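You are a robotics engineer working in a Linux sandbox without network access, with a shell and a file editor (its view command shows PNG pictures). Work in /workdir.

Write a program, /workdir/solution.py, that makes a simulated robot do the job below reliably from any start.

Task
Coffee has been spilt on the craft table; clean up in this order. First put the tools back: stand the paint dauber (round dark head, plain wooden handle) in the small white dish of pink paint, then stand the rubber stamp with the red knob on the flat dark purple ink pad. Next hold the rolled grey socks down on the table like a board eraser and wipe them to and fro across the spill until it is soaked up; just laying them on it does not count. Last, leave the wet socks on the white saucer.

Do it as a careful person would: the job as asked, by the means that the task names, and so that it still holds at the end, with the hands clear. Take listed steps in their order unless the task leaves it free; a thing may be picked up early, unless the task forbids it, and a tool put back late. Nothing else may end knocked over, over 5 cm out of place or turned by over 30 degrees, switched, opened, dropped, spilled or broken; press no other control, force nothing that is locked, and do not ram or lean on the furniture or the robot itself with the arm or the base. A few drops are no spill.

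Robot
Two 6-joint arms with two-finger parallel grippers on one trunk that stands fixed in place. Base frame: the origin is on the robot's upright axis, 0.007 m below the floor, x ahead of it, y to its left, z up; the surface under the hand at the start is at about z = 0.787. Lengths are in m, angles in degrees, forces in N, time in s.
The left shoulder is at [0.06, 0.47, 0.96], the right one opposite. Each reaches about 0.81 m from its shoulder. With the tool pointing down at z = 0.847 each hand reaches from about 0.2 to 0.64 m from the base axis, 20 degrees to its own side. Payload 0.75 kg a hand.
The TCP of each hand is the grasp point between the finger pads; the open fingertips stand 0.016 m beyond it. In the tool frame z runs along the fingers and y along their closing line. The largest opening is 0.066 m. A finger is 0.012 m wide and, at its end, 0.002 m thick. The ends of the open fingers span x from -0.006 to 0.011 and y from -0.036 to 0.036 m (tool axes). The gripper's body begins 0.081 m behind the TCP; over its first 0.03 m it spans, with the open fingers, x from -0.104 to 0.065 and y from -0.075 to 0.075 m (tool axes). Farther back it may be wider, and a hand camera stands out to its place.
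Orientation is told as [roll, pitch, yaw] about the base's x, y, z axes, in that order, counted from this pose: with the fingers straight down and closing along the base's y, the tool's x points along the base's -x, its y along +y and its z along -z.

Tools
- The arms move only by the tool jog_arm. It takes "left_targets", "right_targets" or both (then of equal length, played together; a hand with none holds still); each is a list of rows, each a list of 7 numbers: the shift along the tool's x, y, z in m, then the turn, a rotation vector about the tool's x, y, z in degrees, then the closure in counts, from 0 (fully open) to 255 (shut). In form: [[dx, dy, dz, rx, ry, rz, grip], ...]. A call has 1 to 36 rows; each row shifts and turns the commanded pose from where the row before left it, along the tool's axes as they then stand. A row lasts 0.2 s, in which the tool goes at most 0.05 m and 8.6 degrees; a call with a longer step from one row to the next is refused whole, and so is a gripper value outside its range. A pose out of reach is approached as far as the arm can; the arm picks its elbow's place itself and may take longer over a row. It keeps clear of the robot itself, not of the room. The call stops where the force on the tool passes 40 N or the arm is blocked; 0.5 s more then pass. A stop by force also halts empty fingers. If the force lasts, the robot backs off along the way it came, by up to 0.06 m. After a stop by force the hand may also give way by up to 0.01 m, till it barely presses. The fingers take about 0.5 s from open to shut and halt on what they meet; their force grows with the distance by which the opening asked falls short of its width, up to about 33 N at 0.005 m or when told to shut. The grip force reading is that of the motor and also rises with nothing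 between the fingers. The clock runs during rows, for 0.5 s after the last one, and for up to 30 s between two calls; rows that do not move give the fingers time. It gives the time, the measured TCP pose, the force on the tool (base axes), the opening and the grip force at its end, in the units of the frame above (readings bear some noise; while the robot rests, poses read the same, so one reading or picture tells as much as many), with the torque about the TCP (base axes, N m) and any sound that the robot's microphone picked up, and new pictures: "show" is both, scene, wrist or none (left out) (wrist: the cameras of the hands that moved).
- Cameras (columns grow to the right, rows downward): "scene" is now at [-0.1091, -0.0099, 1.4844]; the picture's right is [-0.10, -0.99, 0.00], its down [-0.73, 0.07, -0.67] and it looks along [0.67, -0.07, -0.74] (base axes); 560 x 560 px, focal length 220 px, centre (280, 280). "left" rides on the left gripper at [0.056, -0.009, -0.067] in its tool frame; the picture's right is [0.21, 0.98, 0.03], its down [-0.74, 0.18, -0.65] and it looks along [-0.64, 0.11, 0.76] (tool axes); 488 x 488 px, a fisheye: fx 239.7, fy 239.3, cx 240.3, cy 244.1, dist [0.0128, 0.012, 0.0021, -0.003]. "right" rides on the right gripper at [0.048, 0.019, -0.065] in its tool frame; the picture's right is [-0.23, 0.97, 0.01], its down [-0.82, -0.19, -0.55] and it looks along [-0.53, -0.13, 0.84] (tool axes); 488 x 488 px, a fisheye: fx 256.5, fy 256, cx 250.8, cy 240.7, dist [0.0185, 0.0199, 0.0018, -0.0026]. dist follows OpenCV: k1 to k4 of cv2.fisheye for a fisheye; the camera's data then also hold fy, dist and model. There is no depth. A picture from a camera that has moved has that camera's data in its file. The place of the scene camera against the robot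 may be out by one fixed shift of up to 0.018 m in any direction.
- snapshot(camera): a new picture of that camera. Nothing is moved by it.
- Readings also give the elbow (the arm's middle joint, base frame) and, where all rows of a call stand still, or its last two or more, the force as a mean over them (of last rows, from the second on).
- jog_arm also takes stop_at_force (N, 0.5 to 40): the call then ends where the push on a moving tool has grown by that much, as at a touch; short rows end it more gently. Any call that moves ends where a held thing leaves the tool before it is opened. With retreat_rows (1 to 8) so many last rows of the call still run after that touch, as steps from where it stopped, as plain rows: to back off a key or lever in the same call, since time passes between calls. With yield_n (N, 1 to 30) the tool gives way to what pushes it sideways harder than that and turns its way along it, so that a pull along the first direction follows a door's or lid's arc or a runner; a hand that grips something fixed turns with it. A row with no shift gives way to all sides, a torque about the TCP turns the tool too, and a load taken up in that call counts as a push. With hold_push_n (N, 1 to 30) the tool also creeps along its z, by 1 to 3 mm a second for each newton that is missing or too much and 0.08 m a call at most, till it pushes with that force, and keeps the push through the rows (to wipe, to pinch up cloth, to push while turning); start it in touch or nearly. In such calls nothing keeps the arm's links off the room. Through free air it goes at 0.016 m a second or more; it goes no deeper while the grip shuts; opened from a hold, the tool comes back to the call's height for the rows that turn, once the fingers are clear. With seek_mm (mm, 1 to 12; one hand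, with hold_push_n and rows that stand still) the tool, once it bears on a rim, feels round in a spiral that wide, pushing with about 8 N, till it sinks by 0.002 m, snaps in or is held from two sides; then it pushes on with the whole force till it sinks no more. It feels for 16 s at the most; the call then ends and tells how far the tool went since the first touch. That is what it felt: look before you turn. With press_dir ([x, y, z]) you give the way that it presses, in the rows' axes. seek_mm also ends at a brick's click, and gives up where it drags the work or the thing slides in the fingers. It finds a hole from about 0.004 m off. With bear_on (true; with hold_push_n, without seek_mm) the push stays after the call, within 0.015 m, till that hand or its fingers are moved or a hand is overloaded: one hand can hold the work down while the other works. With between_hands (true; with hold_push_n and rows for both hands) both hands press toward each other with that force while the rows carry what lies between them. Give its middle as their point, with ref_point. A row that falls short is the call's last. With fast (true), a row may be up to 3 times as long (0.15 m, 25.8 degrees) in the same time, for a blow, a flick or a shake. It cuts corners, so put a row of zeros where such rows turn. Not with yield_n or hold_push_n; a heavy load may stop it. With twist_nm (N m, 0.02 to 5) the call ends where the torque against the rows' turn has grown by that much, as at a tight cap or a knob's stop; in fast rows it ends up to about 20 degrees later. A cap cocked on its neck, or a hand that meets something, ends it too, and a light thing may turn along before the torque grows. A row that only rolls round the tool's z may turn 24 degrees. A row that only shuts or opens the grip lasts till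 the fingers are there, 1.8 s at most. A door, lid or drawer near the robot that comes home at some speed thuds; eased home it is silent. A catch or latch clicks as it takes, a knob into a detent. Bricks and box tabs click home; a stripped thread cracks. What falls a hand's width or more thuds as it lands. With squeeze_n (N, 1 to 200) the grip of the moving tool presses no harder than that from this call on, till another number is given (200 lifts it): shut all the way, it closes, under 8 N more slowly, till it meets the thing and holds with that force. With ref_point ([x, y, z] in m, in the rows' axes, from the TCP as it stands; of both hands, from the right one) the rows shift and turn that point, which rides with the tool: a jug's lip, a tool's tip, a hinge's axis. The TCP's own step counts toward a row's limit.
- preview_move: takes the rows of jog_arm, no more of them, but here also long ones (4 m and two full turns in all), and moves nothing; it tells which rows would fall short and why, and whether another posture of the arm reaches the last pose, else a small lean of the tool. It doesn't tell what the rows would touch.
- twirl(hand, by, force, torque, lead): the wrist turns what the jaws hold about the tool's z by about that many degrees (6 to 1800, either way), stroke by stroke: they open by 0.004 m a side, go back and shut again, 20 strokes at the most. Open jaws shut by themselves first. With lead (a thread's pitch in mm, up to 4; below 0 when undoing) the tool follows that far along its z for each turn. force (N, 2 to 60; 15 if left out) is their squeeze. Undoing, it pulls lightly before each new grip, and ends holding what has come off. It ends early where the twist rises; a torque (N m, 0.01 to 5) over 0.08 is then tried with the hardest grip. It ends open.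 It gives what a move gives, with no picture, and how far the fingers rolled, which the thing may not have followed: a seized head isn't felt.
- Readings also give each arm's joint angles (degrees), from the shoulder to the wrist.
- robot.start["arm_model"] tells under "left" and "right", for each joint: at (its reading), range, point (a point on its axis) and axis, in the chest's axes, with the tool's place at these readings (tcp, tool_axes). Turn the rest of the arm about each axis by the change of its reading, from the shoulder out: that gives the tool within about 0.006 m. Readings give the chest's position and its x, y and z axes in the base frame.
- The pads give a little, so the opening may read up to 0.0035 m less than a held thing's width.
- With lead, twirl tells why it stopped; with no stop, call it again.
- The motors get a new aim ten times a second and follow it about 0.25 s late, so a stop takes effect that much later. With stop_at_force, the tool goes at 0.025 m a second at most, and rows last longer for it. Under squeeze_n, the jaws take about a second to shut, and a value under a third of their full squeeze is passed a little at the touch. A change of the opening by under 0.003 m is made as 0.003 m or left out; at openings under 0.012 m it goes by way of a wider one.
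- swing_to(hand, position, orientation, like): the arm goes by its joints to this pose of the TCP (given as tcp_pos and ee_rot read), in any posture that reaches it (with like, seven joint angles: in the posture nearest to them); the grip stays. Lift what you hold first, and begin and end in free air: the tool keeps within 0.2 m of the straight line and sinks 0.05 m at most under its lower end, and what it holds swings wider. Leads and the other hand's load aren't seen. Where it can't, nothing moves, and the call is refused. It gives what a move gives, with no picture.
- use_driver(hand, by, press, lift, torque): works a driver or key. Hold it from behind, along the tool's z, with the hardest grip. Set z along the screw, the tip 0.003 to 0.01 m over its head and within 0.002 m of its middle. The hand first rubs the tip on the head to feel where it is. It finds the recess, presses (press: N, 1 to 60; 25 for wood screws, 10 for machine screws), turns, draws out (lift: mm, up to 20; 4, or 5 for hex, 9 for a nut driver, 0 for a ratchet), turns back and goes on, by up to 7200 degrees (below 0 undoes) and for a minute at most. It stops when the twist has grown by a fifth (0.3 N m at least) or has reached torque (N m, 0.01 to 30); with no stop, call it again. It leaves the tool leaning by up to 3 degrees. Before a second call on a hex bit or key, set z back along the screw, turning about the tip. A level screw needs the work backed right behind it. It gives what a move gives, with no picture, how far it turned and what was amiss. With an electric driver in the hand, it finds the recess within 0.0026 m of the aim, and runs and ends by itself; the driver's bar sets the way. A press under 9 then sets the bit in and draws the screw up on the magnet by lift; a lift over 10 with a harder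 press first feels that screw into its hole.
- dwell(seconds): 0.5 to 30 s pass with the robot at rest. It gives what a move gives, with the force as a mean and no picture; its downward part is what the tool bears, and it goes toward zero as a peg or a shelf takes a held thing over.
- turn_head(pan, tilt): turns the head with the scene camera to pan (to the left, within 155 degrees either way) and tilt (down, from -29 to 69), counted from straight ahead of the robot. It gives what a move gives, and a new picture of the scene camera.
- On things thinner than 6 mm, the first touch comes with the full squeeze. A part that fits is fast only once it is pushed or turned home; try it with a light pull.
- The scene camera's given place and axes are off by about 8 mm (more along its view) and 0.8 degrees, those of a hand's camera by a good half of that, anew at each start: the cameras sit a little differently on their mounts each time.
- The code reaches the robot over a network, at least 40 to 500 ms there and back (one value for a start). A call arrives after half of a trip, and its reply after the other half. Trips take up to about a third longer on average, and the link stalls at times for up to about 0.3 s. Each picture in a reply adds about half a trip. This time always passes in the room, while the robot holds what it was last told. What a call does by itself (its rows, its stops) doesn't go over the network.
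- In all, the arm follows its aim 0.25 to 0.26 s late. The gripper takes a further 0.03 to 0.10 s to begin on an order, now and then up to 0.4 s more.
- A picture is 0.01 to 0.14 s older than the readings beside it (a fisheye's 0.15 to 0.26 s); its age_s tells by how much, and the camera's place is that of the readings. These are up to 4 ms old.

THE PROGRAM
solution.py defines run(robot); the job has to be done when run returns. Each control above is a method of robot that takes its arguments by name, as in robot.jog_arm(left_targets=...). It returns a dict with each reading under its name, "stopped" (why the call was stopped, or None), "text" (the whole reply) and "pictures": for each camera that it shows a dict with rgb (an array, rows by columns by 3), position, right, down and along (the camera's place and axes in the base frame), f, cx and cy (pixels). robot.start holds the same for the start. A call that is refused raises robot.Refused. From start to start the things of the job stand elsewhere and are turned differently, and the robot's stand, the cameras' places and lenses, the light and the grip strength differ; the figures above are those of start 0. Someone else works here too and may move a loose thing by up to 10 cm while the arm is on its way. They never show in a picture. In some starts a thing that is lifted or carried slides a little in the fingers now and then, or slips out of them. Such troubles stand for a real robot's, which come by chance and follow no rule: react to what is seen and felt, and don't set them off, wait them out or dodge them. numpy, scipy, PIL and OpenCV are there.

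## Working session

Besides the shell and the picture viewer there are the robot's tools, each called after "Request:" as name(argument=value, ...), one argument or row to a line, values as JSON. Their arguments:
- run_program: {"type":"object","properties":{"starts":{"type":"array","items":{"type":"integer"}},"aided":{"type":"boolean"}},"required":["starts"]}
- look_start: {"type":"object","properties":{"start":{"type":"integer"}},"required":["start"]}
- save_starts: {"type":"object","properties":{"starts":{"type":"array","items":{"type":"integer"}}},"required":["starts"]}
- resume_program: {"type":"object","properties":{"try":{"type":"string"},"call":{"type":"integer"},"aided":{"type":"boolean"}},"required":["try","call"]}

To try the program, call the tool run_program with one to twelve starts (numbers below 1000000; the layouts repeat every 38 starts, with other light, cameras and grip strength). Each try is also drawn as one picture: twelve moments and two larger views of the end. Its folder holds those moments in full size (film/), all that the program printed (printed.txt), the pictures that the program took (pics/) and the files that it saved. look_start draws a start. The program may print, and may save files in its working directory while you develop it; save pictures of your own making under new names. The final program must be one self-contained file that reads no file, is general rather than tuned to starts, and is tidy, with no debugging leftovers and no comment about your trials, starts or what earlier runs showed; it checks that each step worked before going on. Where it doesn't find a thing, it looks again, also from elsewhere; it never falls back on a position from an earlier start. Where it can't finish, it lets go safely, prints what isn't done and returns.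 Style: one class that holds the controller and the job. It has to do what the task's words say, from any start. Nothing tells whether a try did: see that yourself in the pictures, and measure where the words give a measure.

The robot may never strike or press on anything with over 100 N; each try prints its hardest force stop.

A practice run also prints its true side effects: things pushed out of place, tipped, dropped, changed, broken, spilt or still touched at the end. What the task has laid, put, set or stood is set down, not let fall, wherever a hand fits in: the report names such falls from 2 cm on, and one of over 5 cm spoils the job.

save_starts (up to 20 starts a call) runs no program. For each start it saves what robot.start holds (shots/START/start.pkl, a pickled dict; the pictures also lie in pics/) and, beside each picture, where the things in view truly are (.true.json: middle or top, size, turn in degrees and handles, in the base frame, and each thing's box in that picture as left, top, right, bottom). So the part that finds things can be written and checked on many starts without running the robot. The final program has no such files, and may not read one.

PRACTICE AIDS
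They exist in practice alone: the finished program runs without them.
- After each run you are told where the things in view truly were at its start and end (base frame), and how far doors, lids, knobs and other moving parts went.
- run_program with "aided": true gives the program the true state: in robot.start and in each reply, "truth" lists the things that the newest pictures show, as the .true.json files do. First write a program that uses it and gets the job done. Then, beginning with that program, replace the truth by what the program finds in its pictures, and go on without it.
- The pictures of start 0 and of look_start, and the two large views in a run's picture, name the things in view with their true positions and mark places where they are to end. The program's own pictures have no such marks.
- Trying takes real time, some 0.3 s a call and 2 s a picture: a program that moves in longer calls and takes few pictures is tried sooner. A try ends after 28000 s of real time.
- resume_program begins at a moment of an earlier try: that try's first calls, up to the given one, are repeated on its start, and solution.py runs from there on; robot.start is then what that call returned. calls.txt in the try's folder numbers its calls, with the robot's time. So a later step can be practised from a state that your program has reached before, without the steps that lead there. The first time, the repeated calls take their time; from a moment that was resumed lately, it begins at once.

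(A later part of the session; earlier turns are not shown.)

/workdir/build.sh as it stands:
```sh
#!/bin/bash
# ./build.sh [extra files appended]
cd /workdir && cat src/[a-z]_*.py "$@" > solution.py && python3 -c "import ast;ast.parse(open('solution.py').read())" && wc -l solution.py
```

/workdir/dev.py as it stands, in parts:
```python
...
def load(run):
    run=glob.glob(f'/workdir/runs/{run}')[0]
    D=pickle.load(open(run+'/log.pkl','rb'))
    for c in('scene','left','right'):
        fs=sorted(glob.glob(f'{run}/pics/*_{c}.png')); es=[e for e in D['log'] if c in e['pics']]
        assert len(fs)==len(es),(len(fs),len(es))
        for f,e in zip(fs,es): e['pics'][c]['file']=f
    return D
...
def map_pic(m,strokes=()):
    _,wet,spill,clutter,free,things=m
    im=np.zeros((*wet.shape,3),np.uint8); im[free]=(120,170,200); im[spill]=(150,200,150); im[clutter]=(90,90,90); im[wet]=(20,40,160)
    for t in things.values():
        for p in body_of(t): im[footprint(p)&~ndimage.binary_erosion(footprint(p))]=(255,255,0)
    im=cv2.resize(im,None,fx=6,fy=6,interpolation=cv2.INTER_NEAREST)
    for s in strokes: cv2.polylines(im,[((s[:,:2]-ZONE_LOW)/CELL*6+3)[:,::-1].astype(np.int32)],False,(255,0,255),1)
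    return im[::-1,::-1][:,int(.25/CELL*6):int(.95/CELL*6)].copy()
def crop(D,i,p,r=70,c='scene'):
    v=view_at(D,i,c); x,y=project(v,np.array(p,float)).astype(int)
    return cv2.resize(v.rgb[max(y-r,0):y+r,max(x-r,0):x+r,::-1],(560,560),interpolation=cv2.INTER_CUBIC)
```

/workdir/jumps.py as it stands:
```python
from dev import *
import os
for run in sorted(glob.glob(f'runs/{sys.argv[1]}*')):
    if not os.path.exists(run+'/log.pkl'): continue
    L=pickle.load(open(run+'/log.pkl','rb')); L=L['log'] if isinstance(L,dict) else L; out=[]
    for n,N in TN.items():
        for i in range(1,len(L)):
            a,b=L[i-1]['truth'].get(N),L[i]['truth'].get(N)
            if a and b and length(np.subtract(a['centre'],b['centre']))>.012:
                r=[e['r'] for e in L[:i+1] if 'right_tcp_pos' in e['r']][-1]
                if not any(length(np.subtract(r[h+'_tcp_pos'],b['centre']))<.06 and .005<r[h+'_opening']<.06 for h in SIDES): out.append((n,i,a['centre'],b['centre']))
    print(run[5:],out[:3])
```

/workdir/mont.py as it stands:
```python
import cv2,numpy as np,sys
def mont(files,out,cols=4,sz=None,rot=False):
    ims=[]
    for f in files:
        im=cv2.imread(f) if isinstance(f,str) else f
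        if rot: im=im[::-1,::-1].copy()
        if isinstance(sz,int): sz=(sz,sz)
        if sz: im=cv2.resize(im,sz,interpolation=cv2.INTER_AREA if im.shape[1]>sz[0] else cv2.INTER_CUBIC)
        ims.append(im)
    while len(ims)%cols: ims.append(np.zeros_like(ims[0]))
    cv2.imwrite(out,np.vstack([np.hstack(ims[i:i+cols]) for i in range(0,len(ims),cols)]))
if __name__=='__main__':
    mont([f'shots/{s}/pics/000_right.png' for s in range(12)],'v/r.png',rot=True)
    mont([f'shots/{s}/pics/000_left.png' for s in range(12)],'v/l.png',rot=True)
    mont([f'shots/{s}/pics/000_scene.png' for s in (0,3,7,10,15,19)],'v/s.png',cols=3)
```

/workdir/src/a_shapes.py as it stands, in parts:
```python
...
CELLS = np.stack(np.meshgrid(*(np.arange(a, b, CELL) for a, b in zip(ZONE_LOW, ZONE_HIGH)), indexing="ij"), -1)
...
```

Request:
run_program(
  starts=[85,86,80,83,9,54,76,77],
  aided=true,
)

```text
start 85: the program ran to its end; ended at 312 s after 116 calls; force stops 0; side effects: none; picture: runs/013_start85/film.png
truly, at the start (base frame, m): paint dauber middle [0.554, -0.045, 0.813], turned 180.0 degrees; dish of pink paint middle [0.527, 0.047, 0.782], turned 112.0 degrees; rubber stamp middle [0.602, -0.097, 0.806], turned -148.0 degrees; ink pad middle [0.479, 0.18, 0.778], turned 100.0 degrees; rolled socks middle [0.496, -0.356, 0.795], turned 7.0 degrees; saucer middle [0.329, 0.277, 0.78], turned 176.0 degrees; label maker clear button middle [0.582, -0.304, 0.809], slid to -0.0 (shut 0.0, open 0.003); label maker print button middle [0.594, -0.383, 0.809], slid to -0.0 (shut 0.0, open 0.003); ticket in a laminating pouch middle [0.574, 0.217, 0.771], turned -176.0 degrees
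truly, at the end (base frame, m): paint dauber middle [0.522, 0.043, 0.817], turned -159.0 degrees; dish of pink paint middle [0.527, 0.047, 0.782], turned 112.0 degrees; rubber stamp middle [0.486, 0.18, 0.821], turned -106.0 degrees; ink pad middle [0.48, 0.179, 0.778], turned 99.0 degrees; rolled socks middle [0.325, 0.28, 0.805], turned 63.0 degrees; saucer middle [0.33, 0.277, 0.78], turned 176.0 degrees; plywood door sign middle [0.36, 0.634, 0.776], turned -86.0 degrees; badge blank with its print middle [0.557, 0.439, 0.773], turned 164.0 degrees; coaster with a transfer middle [0.522, 0.605, 0.772], turned -83.0 degrees; badge blank with its print middle [0.533, 0.324, 0.773], turned 144.0 degrees; label maker print button middle [0.594, -0.383, 0.809], slid to -0.0 (shut 0.0, open 0.003); label maker m key middle [0.617, -0.375, 0.809], slid to -0.0 (shut 0.0, open 0.003); label maker n key middle [0.615, -0.357, 0.809], slid to -0.0 (shut 0.0, open 0.003); badge blank with its print middle [0.611, 0.51, 0.773], turned 167.0 degrees; yarn ball middle [0.615, -0.612, 0.805], turned 29.0 degrees; label maker j key middle [0.637, -0.363, 0.809], slid to -0.0 (shut 0.0, open 0.003)
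truly, parts that move: label maker clear button slides from 0 (shut) to 3 (open) mm: -0 at the start, -0 to -0 on the way, -0 at the end; label maker print button slides from 0 (shut) to 3 (open) mm: -0 at the start, -0 to -0 on the way, -0 at the end; label maker z key slides from 0 (shut) to 3 (open) mm: -0 at the start, -0 to -0 on the way, -0 at the end; label maker a key slides from 0 (shut) to 3 (open) mm: -0 at the start, -0 to -0 on the way, -0 at the end; label maker q key slides from 0 (shut) to 3 (open) mm: -0 at the start, -0 to -0 on the way, -0 at the end; label maker x key slides from 0 (shut) to 3 (open) mm: -0 at the start, -0 to -0 on the way, -0 at the end; label maker s key slides from 0 (shut) to 3 (open) mm: -0 at the start, -0 to -0 on the way, -0 at the end; label maker w key slides from 0 (shut) to 3 (open) mm: -0 at the start, -0 to -0 on the way, -0 at the end
Done.

start 86: the program ran to its end; ended at 181 s after 79 calls; force stops 0; side effects: none; picture: runs/013_start86/film.png
truly, at the start (base frame, m): paint dauber middle [0.469, -0.332, 0.831], turned 105.0 degrees; dish of pink paint middle [0.498, -0.223, 0.801], turned -112.0 degrees; rubber stamp middle [0.408, -0.407, 0.825], turned 63.0 degrees; ink pad middle [0.48, -0.076, 0.797], turned 79.0 degrees; rolled socks middle [0.272, -0.655, 0.814], turned -114.0 degrees; saucer middle [0.348, 0.011, 0.799], turned -84.0 degrees; label maker z key middle [0.44, -0.538, 0.828], slid to -0.0 (shut 0.0, open 0.003); label maker clear button middle [0.422, -0.575, 0.828], slid to -0.0 (shut 0.0, open 0.003); label maker x key middle [0.443, -0.556, 0.828], slid to -0.0 (shut 0.0, open 0.003); label maker a key middle [0.46, -0.526, 0.828], slid to -0.0 (shut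 0.0, open 0.003); label maker s key middle [0.463, -0.544, 0.828], slid to -0.0 (shut 0.0, open 0.003); label maker c key middle [0.447, -0.574, 0.828], slid to -0.0 (shut 0.0, open 0.003); label maker q key middle [0.479, -0.513, 0.828], slid to -0.0 (shut 0.0, open 0.003); label maker d key middle [0.466, -0.561, 0.828], slid to -0.0 (shut 0.0, open 0.003); label maker w key middle [0.482, -0.531, 0.828], slid to -0.0 (shut 0.0, open 0.003); label maker v key middle [0.45, -0.591, 0.828], slid to -0.0 (shut 0.0, open 0.003)
truly, at the end (base frame, m): paint dauber middle [0.504, -0.222, 0.837], turned 135.0 degrees; dish of pink paint middle [0.498, -0.223, 0.801], turned -112.0 degrees; rubber stamp middle [0.487, -0.071, 0.841], turned 98.0 degrees; ink pad middle [0.482, -0.074, 0.797], turned 79.0 degrees; rolled socks middle [0.355, 0.008, 0.826], turned -34.0 degrees; saucer middle [0.348, 0.011, 0.799], turned -83.0 degrees; label maker z key middle [0.44, -0.538, 0.828], slid to -0.0 (shut 0.0, open 0.003); label maker clear button middle [0.422, -0.575, 0.828], slid to -0.0 (shut 0.0, open 0.003); label maker a key middle [0.46, -0.526, 0.828], slid to -0.0 (shut 0.0, open 0.003); label maker x key middle [0.443, -0.556, 0.828], slid to -0.0 (shut 0.0, open 0.003); label maker s key middle [0.463, -0.544, 0.828], slid to -0.0 (shut 0.0, open 0.003); label maker q key middle [0.479, -0.513, 0.828], slid to -0.0 (shut 0.0, open 0.003); label maker c key middle [0.447, -0.574, 0.828], slid to -0.0 (shut 0.0, open 0.003); label maker w key middle [0.482, -0.531, 0.828], slid to -0.0 (shut 0.0, open 0.003); label maker d key middle [0.466, -0.561, 0.828], slid to -0.0 (shut 0.0, open 0.003); label maker v key middle [0.45, -0.591, 0.828], slid to -0.0 (shut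 0.0, open 0.003)
truly, parts that move: label maker z key slides from 0 (shut) to 3 (open) mm: -0 at the start, -0 to -0 on the way, -0 at the end; label maker clear button slides from 0 (shut) to 3 (open) mm: -0 at the start, -0 to -0 on the way, -0 at the end; label maker x key slides from 0 (shut) to 3 (open) mm: -0 at the start, -0 to -0 on the way, -0 at the end; label maker a key slides from 0 (shut) to 3 (open) mm: -0 at the start, -0 to -0 on the way, -0 at the end; label maker s key slides from 0 (shut) to 3 (open) mm: -0 at the start, -0 to -0 on the way, -0 at the end; label maker c key slides from 0 (shut) to 3 (open) mm: -0 at the start, -0 to -0 on the way, -0 at the end; label maker q key slides from 0 (shut) to 3 (open) mm: -0 at the start, -0 to -0 on the way, -0 at the end; label maker d key slides from 0 (shut) to 3 (open) mm: -0 at the start, -0 to -0 on the way, -0 at the end
Done.

start 80: the program ran to its end; ended at 196 s after 73 calls; force stops 0; side effects: none; picture: runs/013_start80/film.png
truly, at the start (base frame, m): paint dauber middle [0.44, -0.21, 0.816], turned 173.0 degrees; dish of pink paint middle [0.494, -0.004, 0.786], turned 6.0 degrees; rubber stamp middle [0.533, -0.166, 0.81], turned -118.0 degrees; ink pad middle [0.417, 0.14, 0.781], turned 98.0 degrees; rolled socks middle [0.301, -0.474, 0.799], turned 62.0 degrees; saucer middle [0.299, 0.053, 0.784], turned -110.0 degrees; label maker print button middle [0.469, -0.385, 0.813], slid to -0.0 (shut 0.0, open 0.003); ticket in a laminating pouch middle [0.52, 0.166, 0.774], turned 180.0 degrees; label maker m key middle [0.487, -0.402, 0.813], slid to -0.0 (shut 0.0, open 0.003); label maker n key middle [0.502, -0.391, 0.813], slid to -0.0 (shut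 0.0, open 0.003); label maker l key middle [0.478, -0.434, 0.813], slid to -0.0 (shut 0.0, open 0.003); label maker k key middle [0.493, -0.424, 0.813], slid to -0.0 (shut 0.0, open 0.003); label maker b key middle [0.516, -0.38, 0.813], slid to -0.0 (shut 0.0, open 0.003); label maker j key middle [0.507, -0.413, 0.813], slid to -0.0 (shut 0.0, open 0.003); label maker p key middle [0.484, -0.457, 0.813], slid to -0.0 (shut 0.0, open 0.003); label maker clear button middle [0.533, -0.337, 0.813], slid to -0.0 (shut 0.0, open 0.003)
truly, at the end (base frame, m): paint dauber middle [0.496, -0.001, 0.822], turned -175.0 degrees; dish of pink paint middle [0.494, -0.004, 0.786], turned 6.0 degrees; rubber stamp middle [0.422, 0.141, 0.825], turned -46.0 degrees; ink pad middle [0.417, 0.14, 0.781], turned 98.0 degrees; rolled socks middle [0.302, 0.057, 0.809], turned 153.0 degrees; saucer middle [0.299, 0.053, 0.784], turned -110.0 degrees; label maker l key middle [0.478, -0.434, 0.813], slid to -0.0 (shut 0.0, open 0.003); label maker p key middle [0.484, -0.457, 0.813], slid to -0.0 (shut 0.0, open 0.003); label maker print button middle [0.469, -0.385, 0.813], slid to -0.0 (shut 0.0, open 0.003); label maker k key middle [0.493, -0.424, 0.813], slid to -0.0 (shut 0.0, open 0.003); label maker o key middle [0.498, -0.446, 0.813], slid to -0.0 (shut 0.0, open 0.003); label maker m key middle [0.487, -0.402, 0.813], slid to -0.0 (shut 0.0, open 0.003); plywood door sign middle [0.337, 0.597, 0.78], turned -90.0 degrees; label maker i key middle [0.513, -0.435, 0.813], slid to -0.0 (shut 0.0, open 0.003); label maker j key middle [0.507, -0.413, 0.813], slid to -0.0 (shut 0.0, open 0.003); label maker n key middle [0.502, -0.391, 0.813], slid to -0.0 (shut 0.0, open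 0.003)
truly, parts that move: label maker print button slides from 0 (shut) to 3 (open) mm: -0 at the start, -0 to -0 on the way, -0 at the end; label maker m key slides from 0 (shut) to 3 (open) mm: -0 at the start, -0 to -0 on the way, -0 at the end; label maker n key slides from 0 (shut) to 3 (open) mm: -0 at the start, -0 to -0 on the way, -0 at the end; label maker l key slides from 0 (shut) to 3 (open) mm: -0 at the start, -0 to -0 on the way, -0 at the end; label maker k key slides from 0 (shut) to 3 (open) mm: -0 at the start, -0 to -0 on the way, -0 at the end; label maker b key slides from 0 (shut) to 3 (open) mm: -0 at the start, -0 to -0 on the way, -0 at the end; label maker j key slides from 0 (shut) to 3 (open) mm: -0 at the start, -0 to -0 on the way, -0 at the end; label maker p key slides from 0 (shut) to 3 (open) mm: -0 at the start, -0 to -0 on the way, -0 at the end
Done.

start 83: the program ran to its end; ended at 341 s after 144 calls; force stops 0; side effects: none; picture: runs/013_start83/film.png
truly, at the start (base frame, m): paint dauber middle [0.531, -0.057, 0.82], turned 12.0 degrees; dish of pink paint middle [0.493, 0.128, 0.79], turned -180.0 degrees; rubber stamp middle [0.493, 0.006, 0.814], turned -97.0 degrees; ink pad middle [0.426, 0.258, 0.785], turned 76.0 degrees; rolled socks middle [0.337, -0.341, 0.803], turned -148.0 degrees; saucer middle [0.292, 0.3, 0.787], turned 27.0 degrees; label maker clear button middle [0.504, -0.212, 0.816], slid to -0.0 (shut 0.0, open 0.003); label maker x key middle [0.528, -0.198, 0.816], slid to -0.0 (shut 0.0, open 0.003); label maker c key middle [0.528, -0.216, 0.816], slid to -0.0 (shut 0.0, open 0.003); label maker v key middle [0.527, -0.234, 0.816], slid to -0.0 (shut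 0.0, open 0.003); label maker b key middle [0.526, -0.252, 0.816], slid to -0.0 (shut 0.0, open 0.003); label maker print button middle [0.501, -0.292, 0.816], slid to -0.0 (shut 0.0, open 0.003); label maker n key middle [0.526, -0.27, 0.816], slid to -0.0 (shut 0.0, open 0.003); ticket in a laminating pouch middle [0.537, 0.302, 0.778], turned -175.0 degrees; label maker m key middle [0.525, -0.288, 0.816], slid to -0.0 (shut 0.0, open 0.003); label maker middle [0.593, -0.283, 0.795], turned -92.0 degrees
truly, at the end (base frame, m): paint dauber middle [0.489, 0.128, 0.825], turned -26.0 degrees; dish of pink paint middle [0.493, 0.128, 0.79], turned -180.0 degrees; rubber stamp middle [0.43, 0.252, 0.829], turned -127.0 degrees; ink pad middle [0.427, 0.258, 0.785], turned 76.0 degrees; rolled socks middle [0.298, 0.294, 0.813], turned 50.0 degrees; saucer middle [0.293, 0.3, 0.787], turned 27.0 degrees; badge blank with its print middle [0.487, 0.587, 0.78], turned -124.0 degrees; badge blank with its print middle [0.533, 0.43, 0.78], turned 100.0 degrees; gift card middle [0.43, -0.66, 0.778], turned -88.0 degrees; label maker print button middle [0.501, -0.292, 0.816], slid to -0.0 (shut 0.0, open 0.003); yarn ball middle [0.59, -0.526, 0.813], turned 30.0 degrees; plywood door sign middle [0.318, 0.716, 0.784], turned -85.0 degrees; badge blank with its print middle [0.591, 0.491, 0.78], turned 146.0 degrees; coaster with a transfer middle [0.48, 0.689, 0.78], turned -83.0 degrees; ticket in a laminating pouch middle [0.537, 0.302, 0.778], turned -175.0 degrees; label maker clear button middle [0.504, -0.212, 0.816], slid to -0.0 (shut 0.0, open 0.003)
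truly, parts that move: label maker clear button slides from 0 (shut) to 3 (open) mm: -0 at the start, -0 to -0 on the way, -0 at the end; label maker x key slides from 0 (shut) to 3 (open) mm: -0 at the start, -0 to -0 on the way, -0 at the end; label maker c key slides from 0 (shut) to 3 (open) mm: -0 at the start, -0 to -0 on the way, -0 at the end; label maker v key slides from 0 (shut) to 3 (open) mm: -0 at the start, -0 to -0 on the way, -0 at the end; label maker b key slides from 0 (shut) to 3 (open) mm: -0 at the start, -0 to -0 on the way, -0 at the end; label maker print button slides from 0 (shut) to 3 (open) mm: -0 at the start, -0 to -0 on the way, -0 at the end; label maker n key slides from 0 (shut) to 3 (open) mm: -0 at the start, -0 to -0 on the way, -0 at the end; label maker m key slides from 0 (shut) to 3 (open) mm: -0 at the start, -0 to -0 on the way, -0 at the end
Done.

start 9: the program ran to its end; ended at 285 s after 116 calls; force stops 0; side effects: none; picture: runs/013_start9/film.png
truly, at the start (base frame, m): paint dauber middle [0.554, -0.045, 0.813], turned 180.0 degrees; dish of pink paint middle [0.527, 0.047, 0.782], turned 112.0 degrees; rubber stamp middle [0.602, -0.097, 0.806], turned -148.0 degrees; ink pad middle [0.479, 0.18, 0.778], turned 100.0 degrees; rolled socks middle [0.496, -0.356, 0.795], turned 7.0 degrees; saucer middle [0.329, 0.277, 0.78], turned 176.0 degrees; label maker clear button middle [0.582, -0.304, 0.809], slid to -0.0 (shut 0.0, open 0.003); label maker z key middle [0.601, -0.268, 0.809], slid to -0.0 (shut 0.0, open 0.003); label maker x key middle [0.604, -0.286, 0.809], slid to -0.0 (shut 0.0, open 0.003); label maker v key middle [0.609, -0.321, 0.809], slid to -0.0 (shut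 0.0, open 0.003); label maker print button middle [0.594, -0.383, 0.809], slid to -0.0 (shut 0.0, open 0.003); ticket in a laminating pouch middle [0.574, 0.217, 0.771], turned -176.0 degrees; label maker power switch middle [0.687, -0.243, 0.812], slid to 0.0 (shut 0.0, open 0.014); badge blank with its print middle [0.533, 0.324, 0.773], turned 144.0 degrees
truly, at the end (base frame, m): paint dauber middle [0.521, 0.043, 0.818], turned -160.0 degrees; dish of pink paint middle [0.527, 0.047, 0.782], turned 112.0 degrees; rubber stamp middle [0.486, 0.181, 0.821], turned -108.0 degrees; ink pad middle [0.481, 0.179, 0.778], turned 99.0 degrees; rolled socks middle [0.332, 0.282, 0.807], turned 79.0 degrees; saucer middle [0.33, 0.277, 0.78], turned 176.0 degrees; plywood door sign middle [0.36, 0.634, 0.776], turned -86.0 degrees; badge blank with its print middle [0.557, 0.439, 0.773], turned 164.0 degrees; coaster with a transfer middle [0.522, 0.605, 0.772], turned -83.0 degrees; badge blank with its print middle [0.533, 0.324, 0.773], turned 144.0 degrees; label maker print button middle [0.594, -0.383, 0.809], slid to -0.0 (shut 0.0, open 0.003); label maker n key middle [0.615, -0.357, 0.809], slid to -0.0 (shut 0.0, open 0.003); badge blank with its print middle [0.611, 0.51, 0.773], turned 167.0 degrees; label maker b key middle [0.612, -0.339, 0.809], slid to -0.0 (shut 0.0, open 0.003); label maker v key middle [0.609, -0.321, 0.809], slid to -0.0 (shut 0.0, open 0.003); yarn ball middle [0.615, -0.612, 0.805], turned 29.0 degrees
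truly, parts that move: label maker clear button slides from 0 (shut) to 3 (open) mm: -0 at the start, -0 to -0 on the way, -0 at the end; label maker z key slides from 0 (shut) to 3 (open) mm: -0 at the start, -0 to -0 on the way, -0 at the end; label maker x key slides from 0 (shut) to 3 (open) mm: -0 at the start, -0 to -0 on the way, -0 at the end; label maker v key slides from 0 (shut) to 3 (open) mm: -0 at the start, -0 to -0 on the way, -0 at the end; label maker print button slides from 0 (shut) to 3 (open) mm: -0 at the start, -0 to -0 on the way, -0 at the end; label maker power switch slides from 0 (shut) to 14 (open) mm: 0 at the start, 0 to 0 on the way, 0 at the end; label maker a key slides from 0 (shut) to 3 (open) mm: -0 at the start, -0 to -0 on the way, -0 at the end; label maker q key slides from 0 (shut) to 3 (open) mm: -0 at the start, -0 to -0 on the way, -0 at the end
Done.

start 54: the program ran to its end; ended at 299 s after 119 calls; force stops 0; side effects: none; picture: runs/013_start54/film.png
truly, at the start (base frame, m): paint dauber middle [0.533, -0.032, 0.822], turned 84.0 degrees; dish of pink paint middle [0.482, 0.092, 0.792], turned -149.0 degrees; rubber stamp middle [0.563, -0.181, 0.816], turned 59.0 degrees; ink pad middle [0.472, 0.209, 0.788], turned 90.0 degrees; rolled socks middle [0.47, -0.2, 0.805], turned 157.0 degrees; saucer middle [0.34, 0.193, 0.79], turned 107.0 degrees; label maker clear button middle [0.571, -0.295, 0.819], slid to -0.0 (shut 0.0, open 0.003); label maker print button middle [0.525, -0.361, 0.819], slid to -0.0 (shut 0.0, open 0.003); ticket in a laminating pouch middle [0.558, 0.237, 0.78], turned -177.0 degrees; label maker c key middle [0.589, -0.312, 0.819], slid to -0.0 (shut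 0.0, open 0.003); label maker v key middle [0.579, -0.326, 0.819], slid to -0.0 (shut 0.0, open 0.003); label maker x key middle [0.6, -0.297, 0.819], slid to -0.0 (shut 0.0, open 0.003); label maker z key middle [0.61, -0.282, 0.819], slid to -0.0 (shut 0.0, open 0.003); label maker f key middle [0.601, -0.331, 0.819], slid to -0.0 (shut 0.0, open 0.003); label maker d key middle [0.612, -0.316, 0.819], slid to -0.0 (shut 0.0, open 0.003); label maker s key middle [0.622, -0.302, 0.819], slid to -0.0 (shut 0.0, open 0.003)
truly, at the end (base frame, m): paint dauber middle [0.48, 0.098, 0.828], turned 44.0 degrees; dish of pink paint middle [0.482, 0.092, 0.792], turned -149.0 degrees; rubber stamp middle [0.477, 0.215, 0.831], turned 148.0 degrees; ink pad middle [0.474, 0.209, 0.788], turned 90.0 degrees; rolled socks middle [0.334, 0.199, 0.815], turned -133.0 degrees; saucer middle [0.339, 0.195, 0.79], turned 108.0 degrees; plywood door sign middle [0.352, 0.657, 0.786], turned -87.0 degrees; label maker print button middle [0.525, -0.361, 0.819], slid to -0.0 (shut 0.0, open 0.003); label maker l key middle [0.549, -0.404, 0.819], slid to -0.0 (shut 0.0, open 0.003); label maker p key middle [0.561, -0.424, 0.819], slid to -0.0 (shut 0.0, open 0.003); badge blank with its print middle [0.524, 0.42, 0.782], turned 157.0 degrees; label maker m key middle [0.548, -0.37, 0.819], slid to -0.0 (shut 0.0, open 0.003); label maker k key middle [0.56, -0.39, 0.819], slid to -0.0 (shut 0.0, open 0.003); label maker o key middle [0.571, -0.409, 0.819], slid to -0.0 (shut 0.0, open 0.003); label maker n key middle [0.558, -0.356, 0.819], slid to -0.0 (shut 0.0, open 0.003); label maker j key middle [0.57, -0.375, 0.819], slid to -0.0 (shut 0.0, open 0.003)
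truly, parts that move: label maker clear button slides from 0 (shut) to 3 (open) mm: -0 at the start, -0 to -0 on the way, -0 at the end; label maker print button slides from 0 (shut) to 3 (open) mm: -0 at the start, -0 to -0 on the way, -0 at the end; label maker c key slides from 0 (shut) to 3 (open) mm: -0 at the start, -0 to -0 on the way, -0 at the end; label maker v key slides from 0 (shut) to 3 (open) mm: -0 at the start, -0 to -0 on the way, -0 at the end; label maker x key slides from 0 (shut) to 3 (open) mm: -0 at the start, -0 to -0 on the way, -0 at the end; label maker z key slides from 0 (shut) to 3 (open) mm: -0 at the start, -0 to -0 on the way, -0 at the end; label maker f key slides from 0 (shut) to 3 (open) mm: -0 at the start, -0 to -0 on the way, -0 at the end; label maker d key slides from 0 (shut) to 3 (open) mm: -0 at the start, -0 to -0 on the way, -0 at the end
Done.

start 76: the program ran to its end; ended at 263 s after 119 calls; force stops 0; side effects: none; picture: runs/013_start76/film.png
truly, at the start (base frame, m): paint dauber middle [0.634, -0.067, 0.829], turned -115.0 degrees; dish of pink paint middle [0.568, 0.022, 0.799], turned 50.0 degrees; rubber stamp middle [0.571, -0.149, 0.823], turned 28.0 degrees; ink pad middle [0.518, 0.17, 0.795], turned 106.0 degrees; rolled socks middle [0.417, -0.185, 0.812], turned 110.0 degrees; saucer middle [0.358, 0.209, 0.796], turned -167.0 degrees; ticket in a laminating pouch middle [0.599, 0.216, 0.787], turned -178.0 degrees; badge blank with its print middle [0.555, 0.333, 0.789], turned 98.0 degrees; label maker q key middle [0.555, -0.322, 0.826], slid to -0.0 (shut 0.0, open 0.003); label maker a key middle [0.546, -0.343, 0.826], slid to -0.0 (shut 0.0, open 0.003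); label maker power switch middle [0.592, -0.293, 0.829], slid to 0.0 (shut 0.0, open 0.014); label maker z key middle [0.538, -0.364, 0.826], slid to -0.0 (shut 0.0, open 0.003); label maker w key middle [0.568, -0.335, 0.826], slid to -0.0 (shut 0.0, open 0.003); label maker s key middle [0.559, -0.356, 0.826], slid to -0.0 (shut 0.0, open 0.003); label maker x key middle [0.551, -0.377, 0.826], slid to -0.0 (shut 0.0, open 0.003); label maker e key middle [0.58, -0.347, 0.826], slid to -0.0 (shut 0.0, open 0.003)
truly, at the end (base frame, m): paint dauber middle [0.566, 0.02, 0.835], turned -120.0 degrees; dish of pink paint middle [0.568, 0.022, 0.799], turned 50.0 degrees; rubber stamp middle [0.518, 0.166, 0.839], turned 81.0 degrees; ink pad middle [0.518, 0.17, 0.795], turned 106.0 degrees; rolled socks middle [0.352, 0.209, 0.824], turned -136.0 degrees; saucer middle [0.357, 0.21, 0.796], turned -166.0 degrees; plywood door sign middle [0.4, 0.64, 0.793], turned -88.0 degrees; label maker b key middle [0.589, -0.415, 0.826], slid to -0.0 (shut 0.0, open 0.003); label maker print button middle [0.601, -0.461, 0.826], slid to -0.0 (shut 0.0, open 0.003); label maker n key middle [0.601, -0.428, 0.826], slid to -0.0 (shut 0.0, open 0.003); label maker m key middle [0.614, -0.441, 0.826], slid to -0.0 (shut 0.0, open 0.003); coaster with a transfer middle [0.561, 0.605, 0.789], turned -85.0 degrees; badge blank with its print middle [0.555, 0.333, 0.789], turned 98.0 degrees; label maker j key middle [0.623, -0.42, 0.826], slid to -0.0 (shut 0.0, open 0.003); badge blank with its print middle [0.604, 0.507, 0.789], turned 173.0 degrees; label maker k key middle [0.635, -0.432, 0.826], slid to -0.0 (shut 0.0, open 0.003)
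truly, parts that move: label maker q key slides from 0 (shut) to 3 (open) mm: -0 at the start, -0 to -0 on the way, -0 at the end; label maker a key slides from 0 (shut) to 3 (open) mm: -0 at the start, -0 to -0 on the way, -0 at the end; label maker power switch slides from 0 (shut) to 14 (open) mm: 0 at the start, 0 to 0 on the way, 0 at the end; label maker z key slides from 0 (shut) to 3 (open) mm: -0 at the start, -0 to -0 on the way, -0 at the end; label maker w key slides from 0 (shut) to 3 (open) mm: -0 at the start, -0 to -0 on the way, -0 at the end; label maker s key slides from 0 (shut) to 3 (open) mm: -0 at the start, -0 to -0 on the way, -0 at the end; label maker x key slides from 0 (shut) to 3 (open) mm: -0 at the start, -0 to -0 on the way, -0 at the end; label maker e key slides from 0 (shut) to 3 (open) mm: -0 at the start, -0 to -0 on the way, -0 at the end
Done.

start 77: the program ran to its end; ended at 246 s after 115 calls; force stops 0; side effects: none; picture: runs/013_start77/film.png
truly, at the start (base frame, m): paint dauber middle [0.57, -0.003, 0.83], turned 55.0 degrees; dish of pink paint middle [0.543, 0.119, 0.8], turned 102.0 degrees; rubber stamp middle [0.517, -0.057, 0.823], turned -175.0 degrees; ink pad middle [0.487, 0.232, 0.795], turned 103.0 degrees; rolled socks middle [0.467, -0.194, 0.812], turned 97.0 degrees; saucer middle [0.345, 0.324, 0.797], turned -173.0 degrees; ticket in a laminating pouch middle [0.581, 0.303, 0.788], turned -174.0 degrees; gift card middle [0.503, -0.661, 0.788], turned -86.0 degrees; gift card middle [0.521, -0.82, 0.788], turned -81.0 degrees; badge blank with its print middle [0.598, 0.478, 0.79], turned 90.0 degrees; badge blank with its print middle [0.522, 0.534, 0.79], turned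 168.0 degrees; rubber stamp middle [0.671, -0.723, 0.823], turned -84.0 degrees; yarn ball middle [0.64, -0.506, 0.822], turned 50.0 degrees; badge blank with its print middle [0.564, 0.593, 0.79], turned 177.0 degrees
truly, at the end (base frame, m): paint dauber middle [0.541, 0.125, 0.835], turned 108.0 degrees; dish of pink paint middle [0.543, 0.119, 0.8], turned 102.0 degrees; rubber stamp middle [0.492, 0.239, 0.838], turned -94.0 degrees; ink pad middle [0.487, 0.232, 0.795], turned 103.0 degrees; rolled socks middle [0.346, 0.328, 0.824], turned -115.0 degrees; saucer middle [0.346, 0.324, 0.797], turned -173.0 degrees; badge blank with its print middle [0.522, 0.534, 0.79], turned 168.0 degrees; plywood door sign middle [0.349, 0.71, 0.793], turned -84.0 degrees; badge blank with its print middle [0.564, 0.593, 0.79], turned 177.0 degrees; label maker print button middle [0.605, -0.378, 0.826], slid to -0.0 (shut 0.0, open 0.003); gift card middle [0.503, -0.661, 0.788], turned -86.0 degrees; badge blank with its print middle [0.598, 0.478, 0.79], turned 90.0 degrees; coaster with a transfer middle [0.513, 0.688, 0.789], turned -81.0 degrees; label maker m key middle [0.622, -0.36, 0.826], slid to -0.0 (shut 0.0, open 0.003); yarn ball middle [0.64, -0.506, 0.822], turned 50.0 degrees; ticket in a laminating pouch middle [0.581, 0.303, 0.788], turned -174.0 degrees
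truly, parts that move: label maker clear button slides from 0 (shut) to 3 (open) mm: -0 at the start, -0 to -0 on the way, -0 at the end; label maker c key slides from 0 (shut) to 3 (open) mm: -0 at the start, -0 to -0 on the way, -0 at the end; label maker x key slides from 0 (shut) to 3 (open) mm: -0 at the start, -0 to -0 on the way, -0 at the end; label maker v key slides from 0 (shut) to 3 (open) mm: -0 at the start, -0 to -0 on the way, -0 at the end; label maker z key slides from 0 (shut) to 3 (open) mm: -0 at the start, -0 to -0 on the way, -0 at the end; label maker b key slides from 0 (shut) to 3 (open) mm: -0 at the start, -0 to -0 on the way, -0 at the end; label maker q key slides from 0 (shut) to 3 (open) mm: -0 at the start, -0 to -0 on the way, -0 at the end; label maker a key slides from 0 (shut) to 3 (open) mm: -0 at the start, -0 to -0 on the way, -0 at the end
Done.
```

```bash
cd /workdir && python3 summ.py 013; python3 jumps.py 013 | grep -v '\[\]$'; cp -r src src_v2; cat exp3.py; cat > t25.py <<'EOF'
from dev import *
ims=[]
for run in sorted(glob.glob(f'runs/{sys.argv[1]}*')):
    D=load(run[5:]); m=[m for m in D['maps'] if len(m)>2][-1]
    im=crop(D,m[0],np.r_[CELLS[m[2]].mean(0)+(0,.1),.78],85); cv2.putText(im,run[5:],(5,25),0,.8,(0,0,0),2); ims.append(im)
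mont(ims,'v/a.png',4,350)
EOF
python3 t25.py 013
```

```text
013_start9 t284.1 picks da st st so so wet [0, 0, 0] Fmax 29 lowhand {} lowscene {} gone [] off [7, 5, 5] pushed {}
013_start54 t298.2 picks da st st so so wet [0, 0, 0] Fmax 35 lowhand {} lowscene {} gone [] off [6, 6, 6] pushed {}
013_start76 t262.8 picks da st st so so wet [0, 0, 0] Fmax 35 lowhand {} lowscene {} gone [] off [2, 4, 5] pushed {}
013_start77 t245.4 picks da st so so wet [4, 4, 0, 0] Fmax 28 lowhand {} lowscene {} gone [] off [6, 8, 4] pushed {}
013_start80 t195.6 picks da st so wet [0, 0] Fmax 29 lowhand {} lowscene {} gone [] off [3, 5, 5] pushed {}
013_start83 t340.0 picks da st so so wet [4, 4, 4, 0, 0] Fmax 38 lowhand {} lowscene {} gone [] off [4, 6, 7] pushed {}
013_start85 t311.1 picks da st st so so wet [0, 0, 0] Fmax 29 lowhand {} lowscene {} gone [] off [6, 6, 5] pushed {}
013_start86 t180.8 picks da st so wet [0, 0] Fmax 34 lowhand {} lowscene {} gone [] off [6, 5, 7] pushed {'ink pad': 2}


def EXPERIMENT(job, say, truth):
    rng = np.random.default_rng(int(abs(job.robot.start['left_tcp_pos'][0]) * 1e4))
    carry, todo = job.carry, {'dauber', 'stamp'}
    def bad_carry(goal, show='none'):
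        if job.held.name not in todo: return carry(goal, show)
        todo.discard(job.held.name); h = job.held.hand; arm = job.arms[h]
        mid = job.resting_pose((job.pose(h)[:2] + goal[:2]) / 2) + 0.025 * RISE
        carry(mid)
        for _ in range(200):
            p = mid + (0, 0, -0.02, rng.uniform(-130, 130), rng.choice([-60, 60]))
            if strain(h, p) < NEVER and -45 < p[4] < 65: break
            mid[:2] -= 0.002 * unit(mid[:2] - SHOULDERS[h][:2])
        job.move(h, p + 0.04 * RISE, p)
        say('TOPPLE', p)
        held, job.held = job.held, None
        job.set_grip(h, OPEN); job.move(h, p + 0.08 * RISE, mid + 0.06 * RISE)
        job.held = held
        job.set_grip(h, SHUT)
    job.carry = bad_carry
    pick = job.pick
    def no_socks(name):
        if name == 'socks': raise StopIteration
        pick(name)
    job.pick = no_socks
    try: job.run()
    except StopIteration: print('tools done')
```

View /workdir/v/a.png

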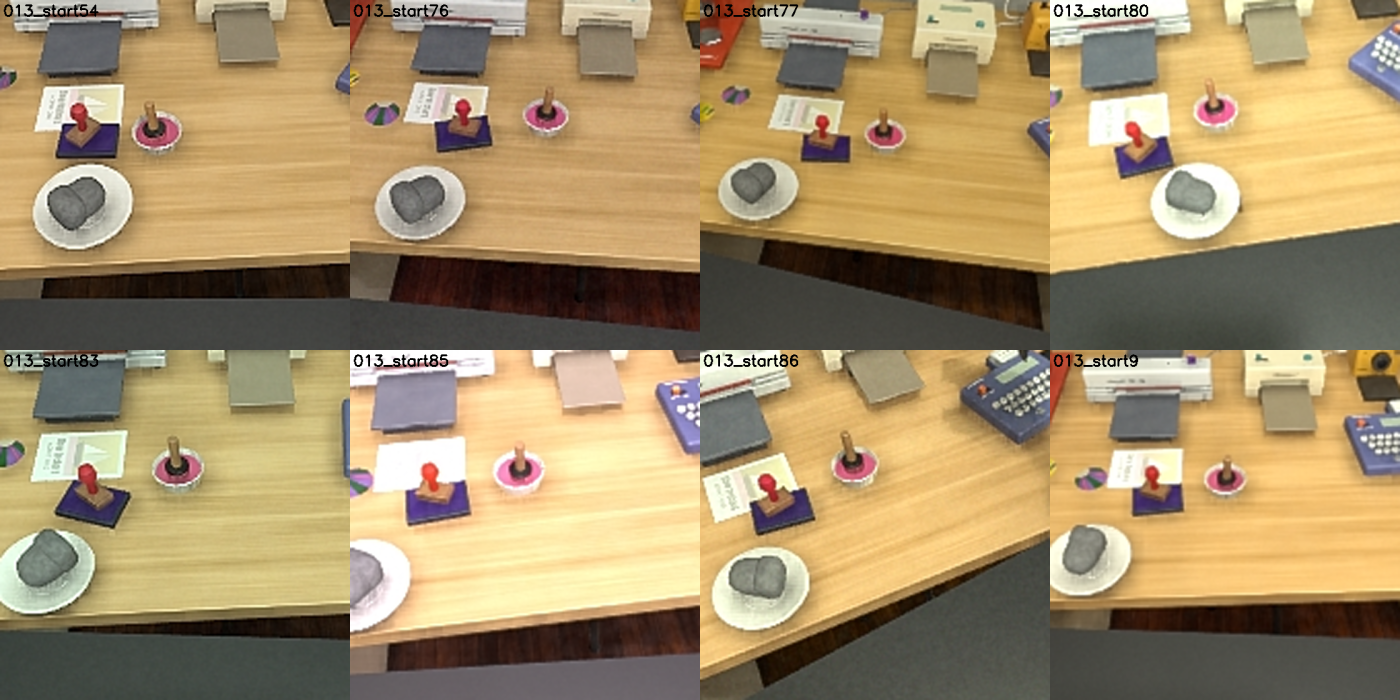

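```bash
cd /workdir && ls runs/013_start80/film; python3 - <<'EOF'
from dev import *
D=load('013_start80'); M=D['maps']; ims=[]
full=[m for m in M if len(m)>2]; st=[m for m in M if len(m)==2][0]
print([(m[0],m[1].sum(),m[2].sum()) for m in full])
c=np.r_[CELLS[full[0][2]].mean(0)+(0,.05),.78]
ims+=[crop(D,full[2][0],c,50),map_pic(full[2],st[1]),crop(D,full[-1][0],c,50)]
i=[i for i,e in enumerate(D['log']) if 'right' in e['pics']]
ims+=[cv2.imread(D['log'][k]['pics']['right']['file'])[::-1,::-1].copy() for k in (i[4],i[-2],i[-1])]
mont(ims,'v/a.png',3,430)
EOF
```

```text
00_0s.png
01_17s.png
02_34s.png
03_46s.png
04_60s.png
05_81s.png
06_97s.png
07_115s.png
08_139s.png
09_160s.png
10_181s.png
11_196s.png
[(3, np.int64(1022), np.int64(1017)), (22, np.int64(1028), np.int64(1021)), (40, np.int64(1027), np.int64(1020)), (64, np.int64(0), np.int64(1020)), (73, np.int64(0), np.int64(1020))]
```

View /workdir/v/a.png

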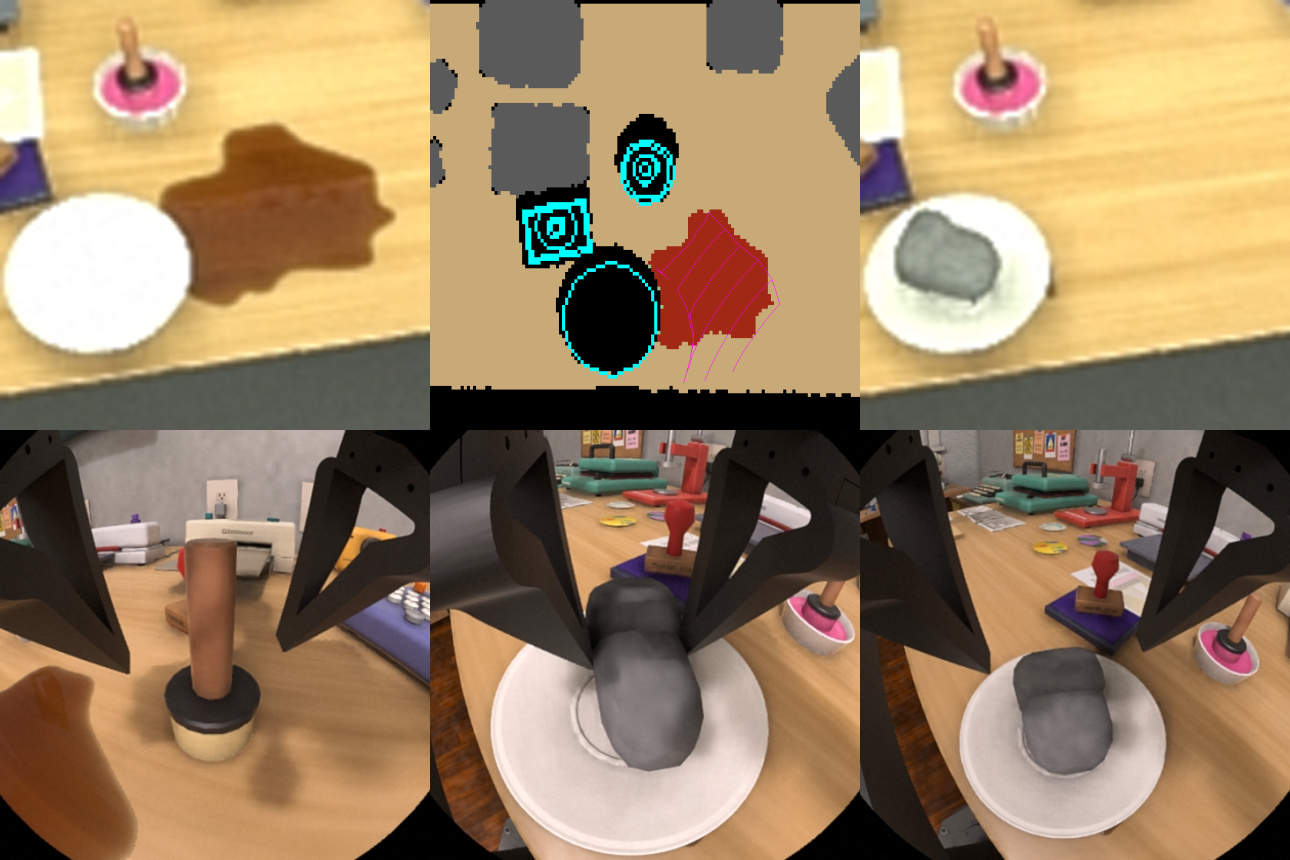

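```bash
cd /workdir && ./build.sh debug_tail.py exp3.py
```

```text
1491 solution.py
```

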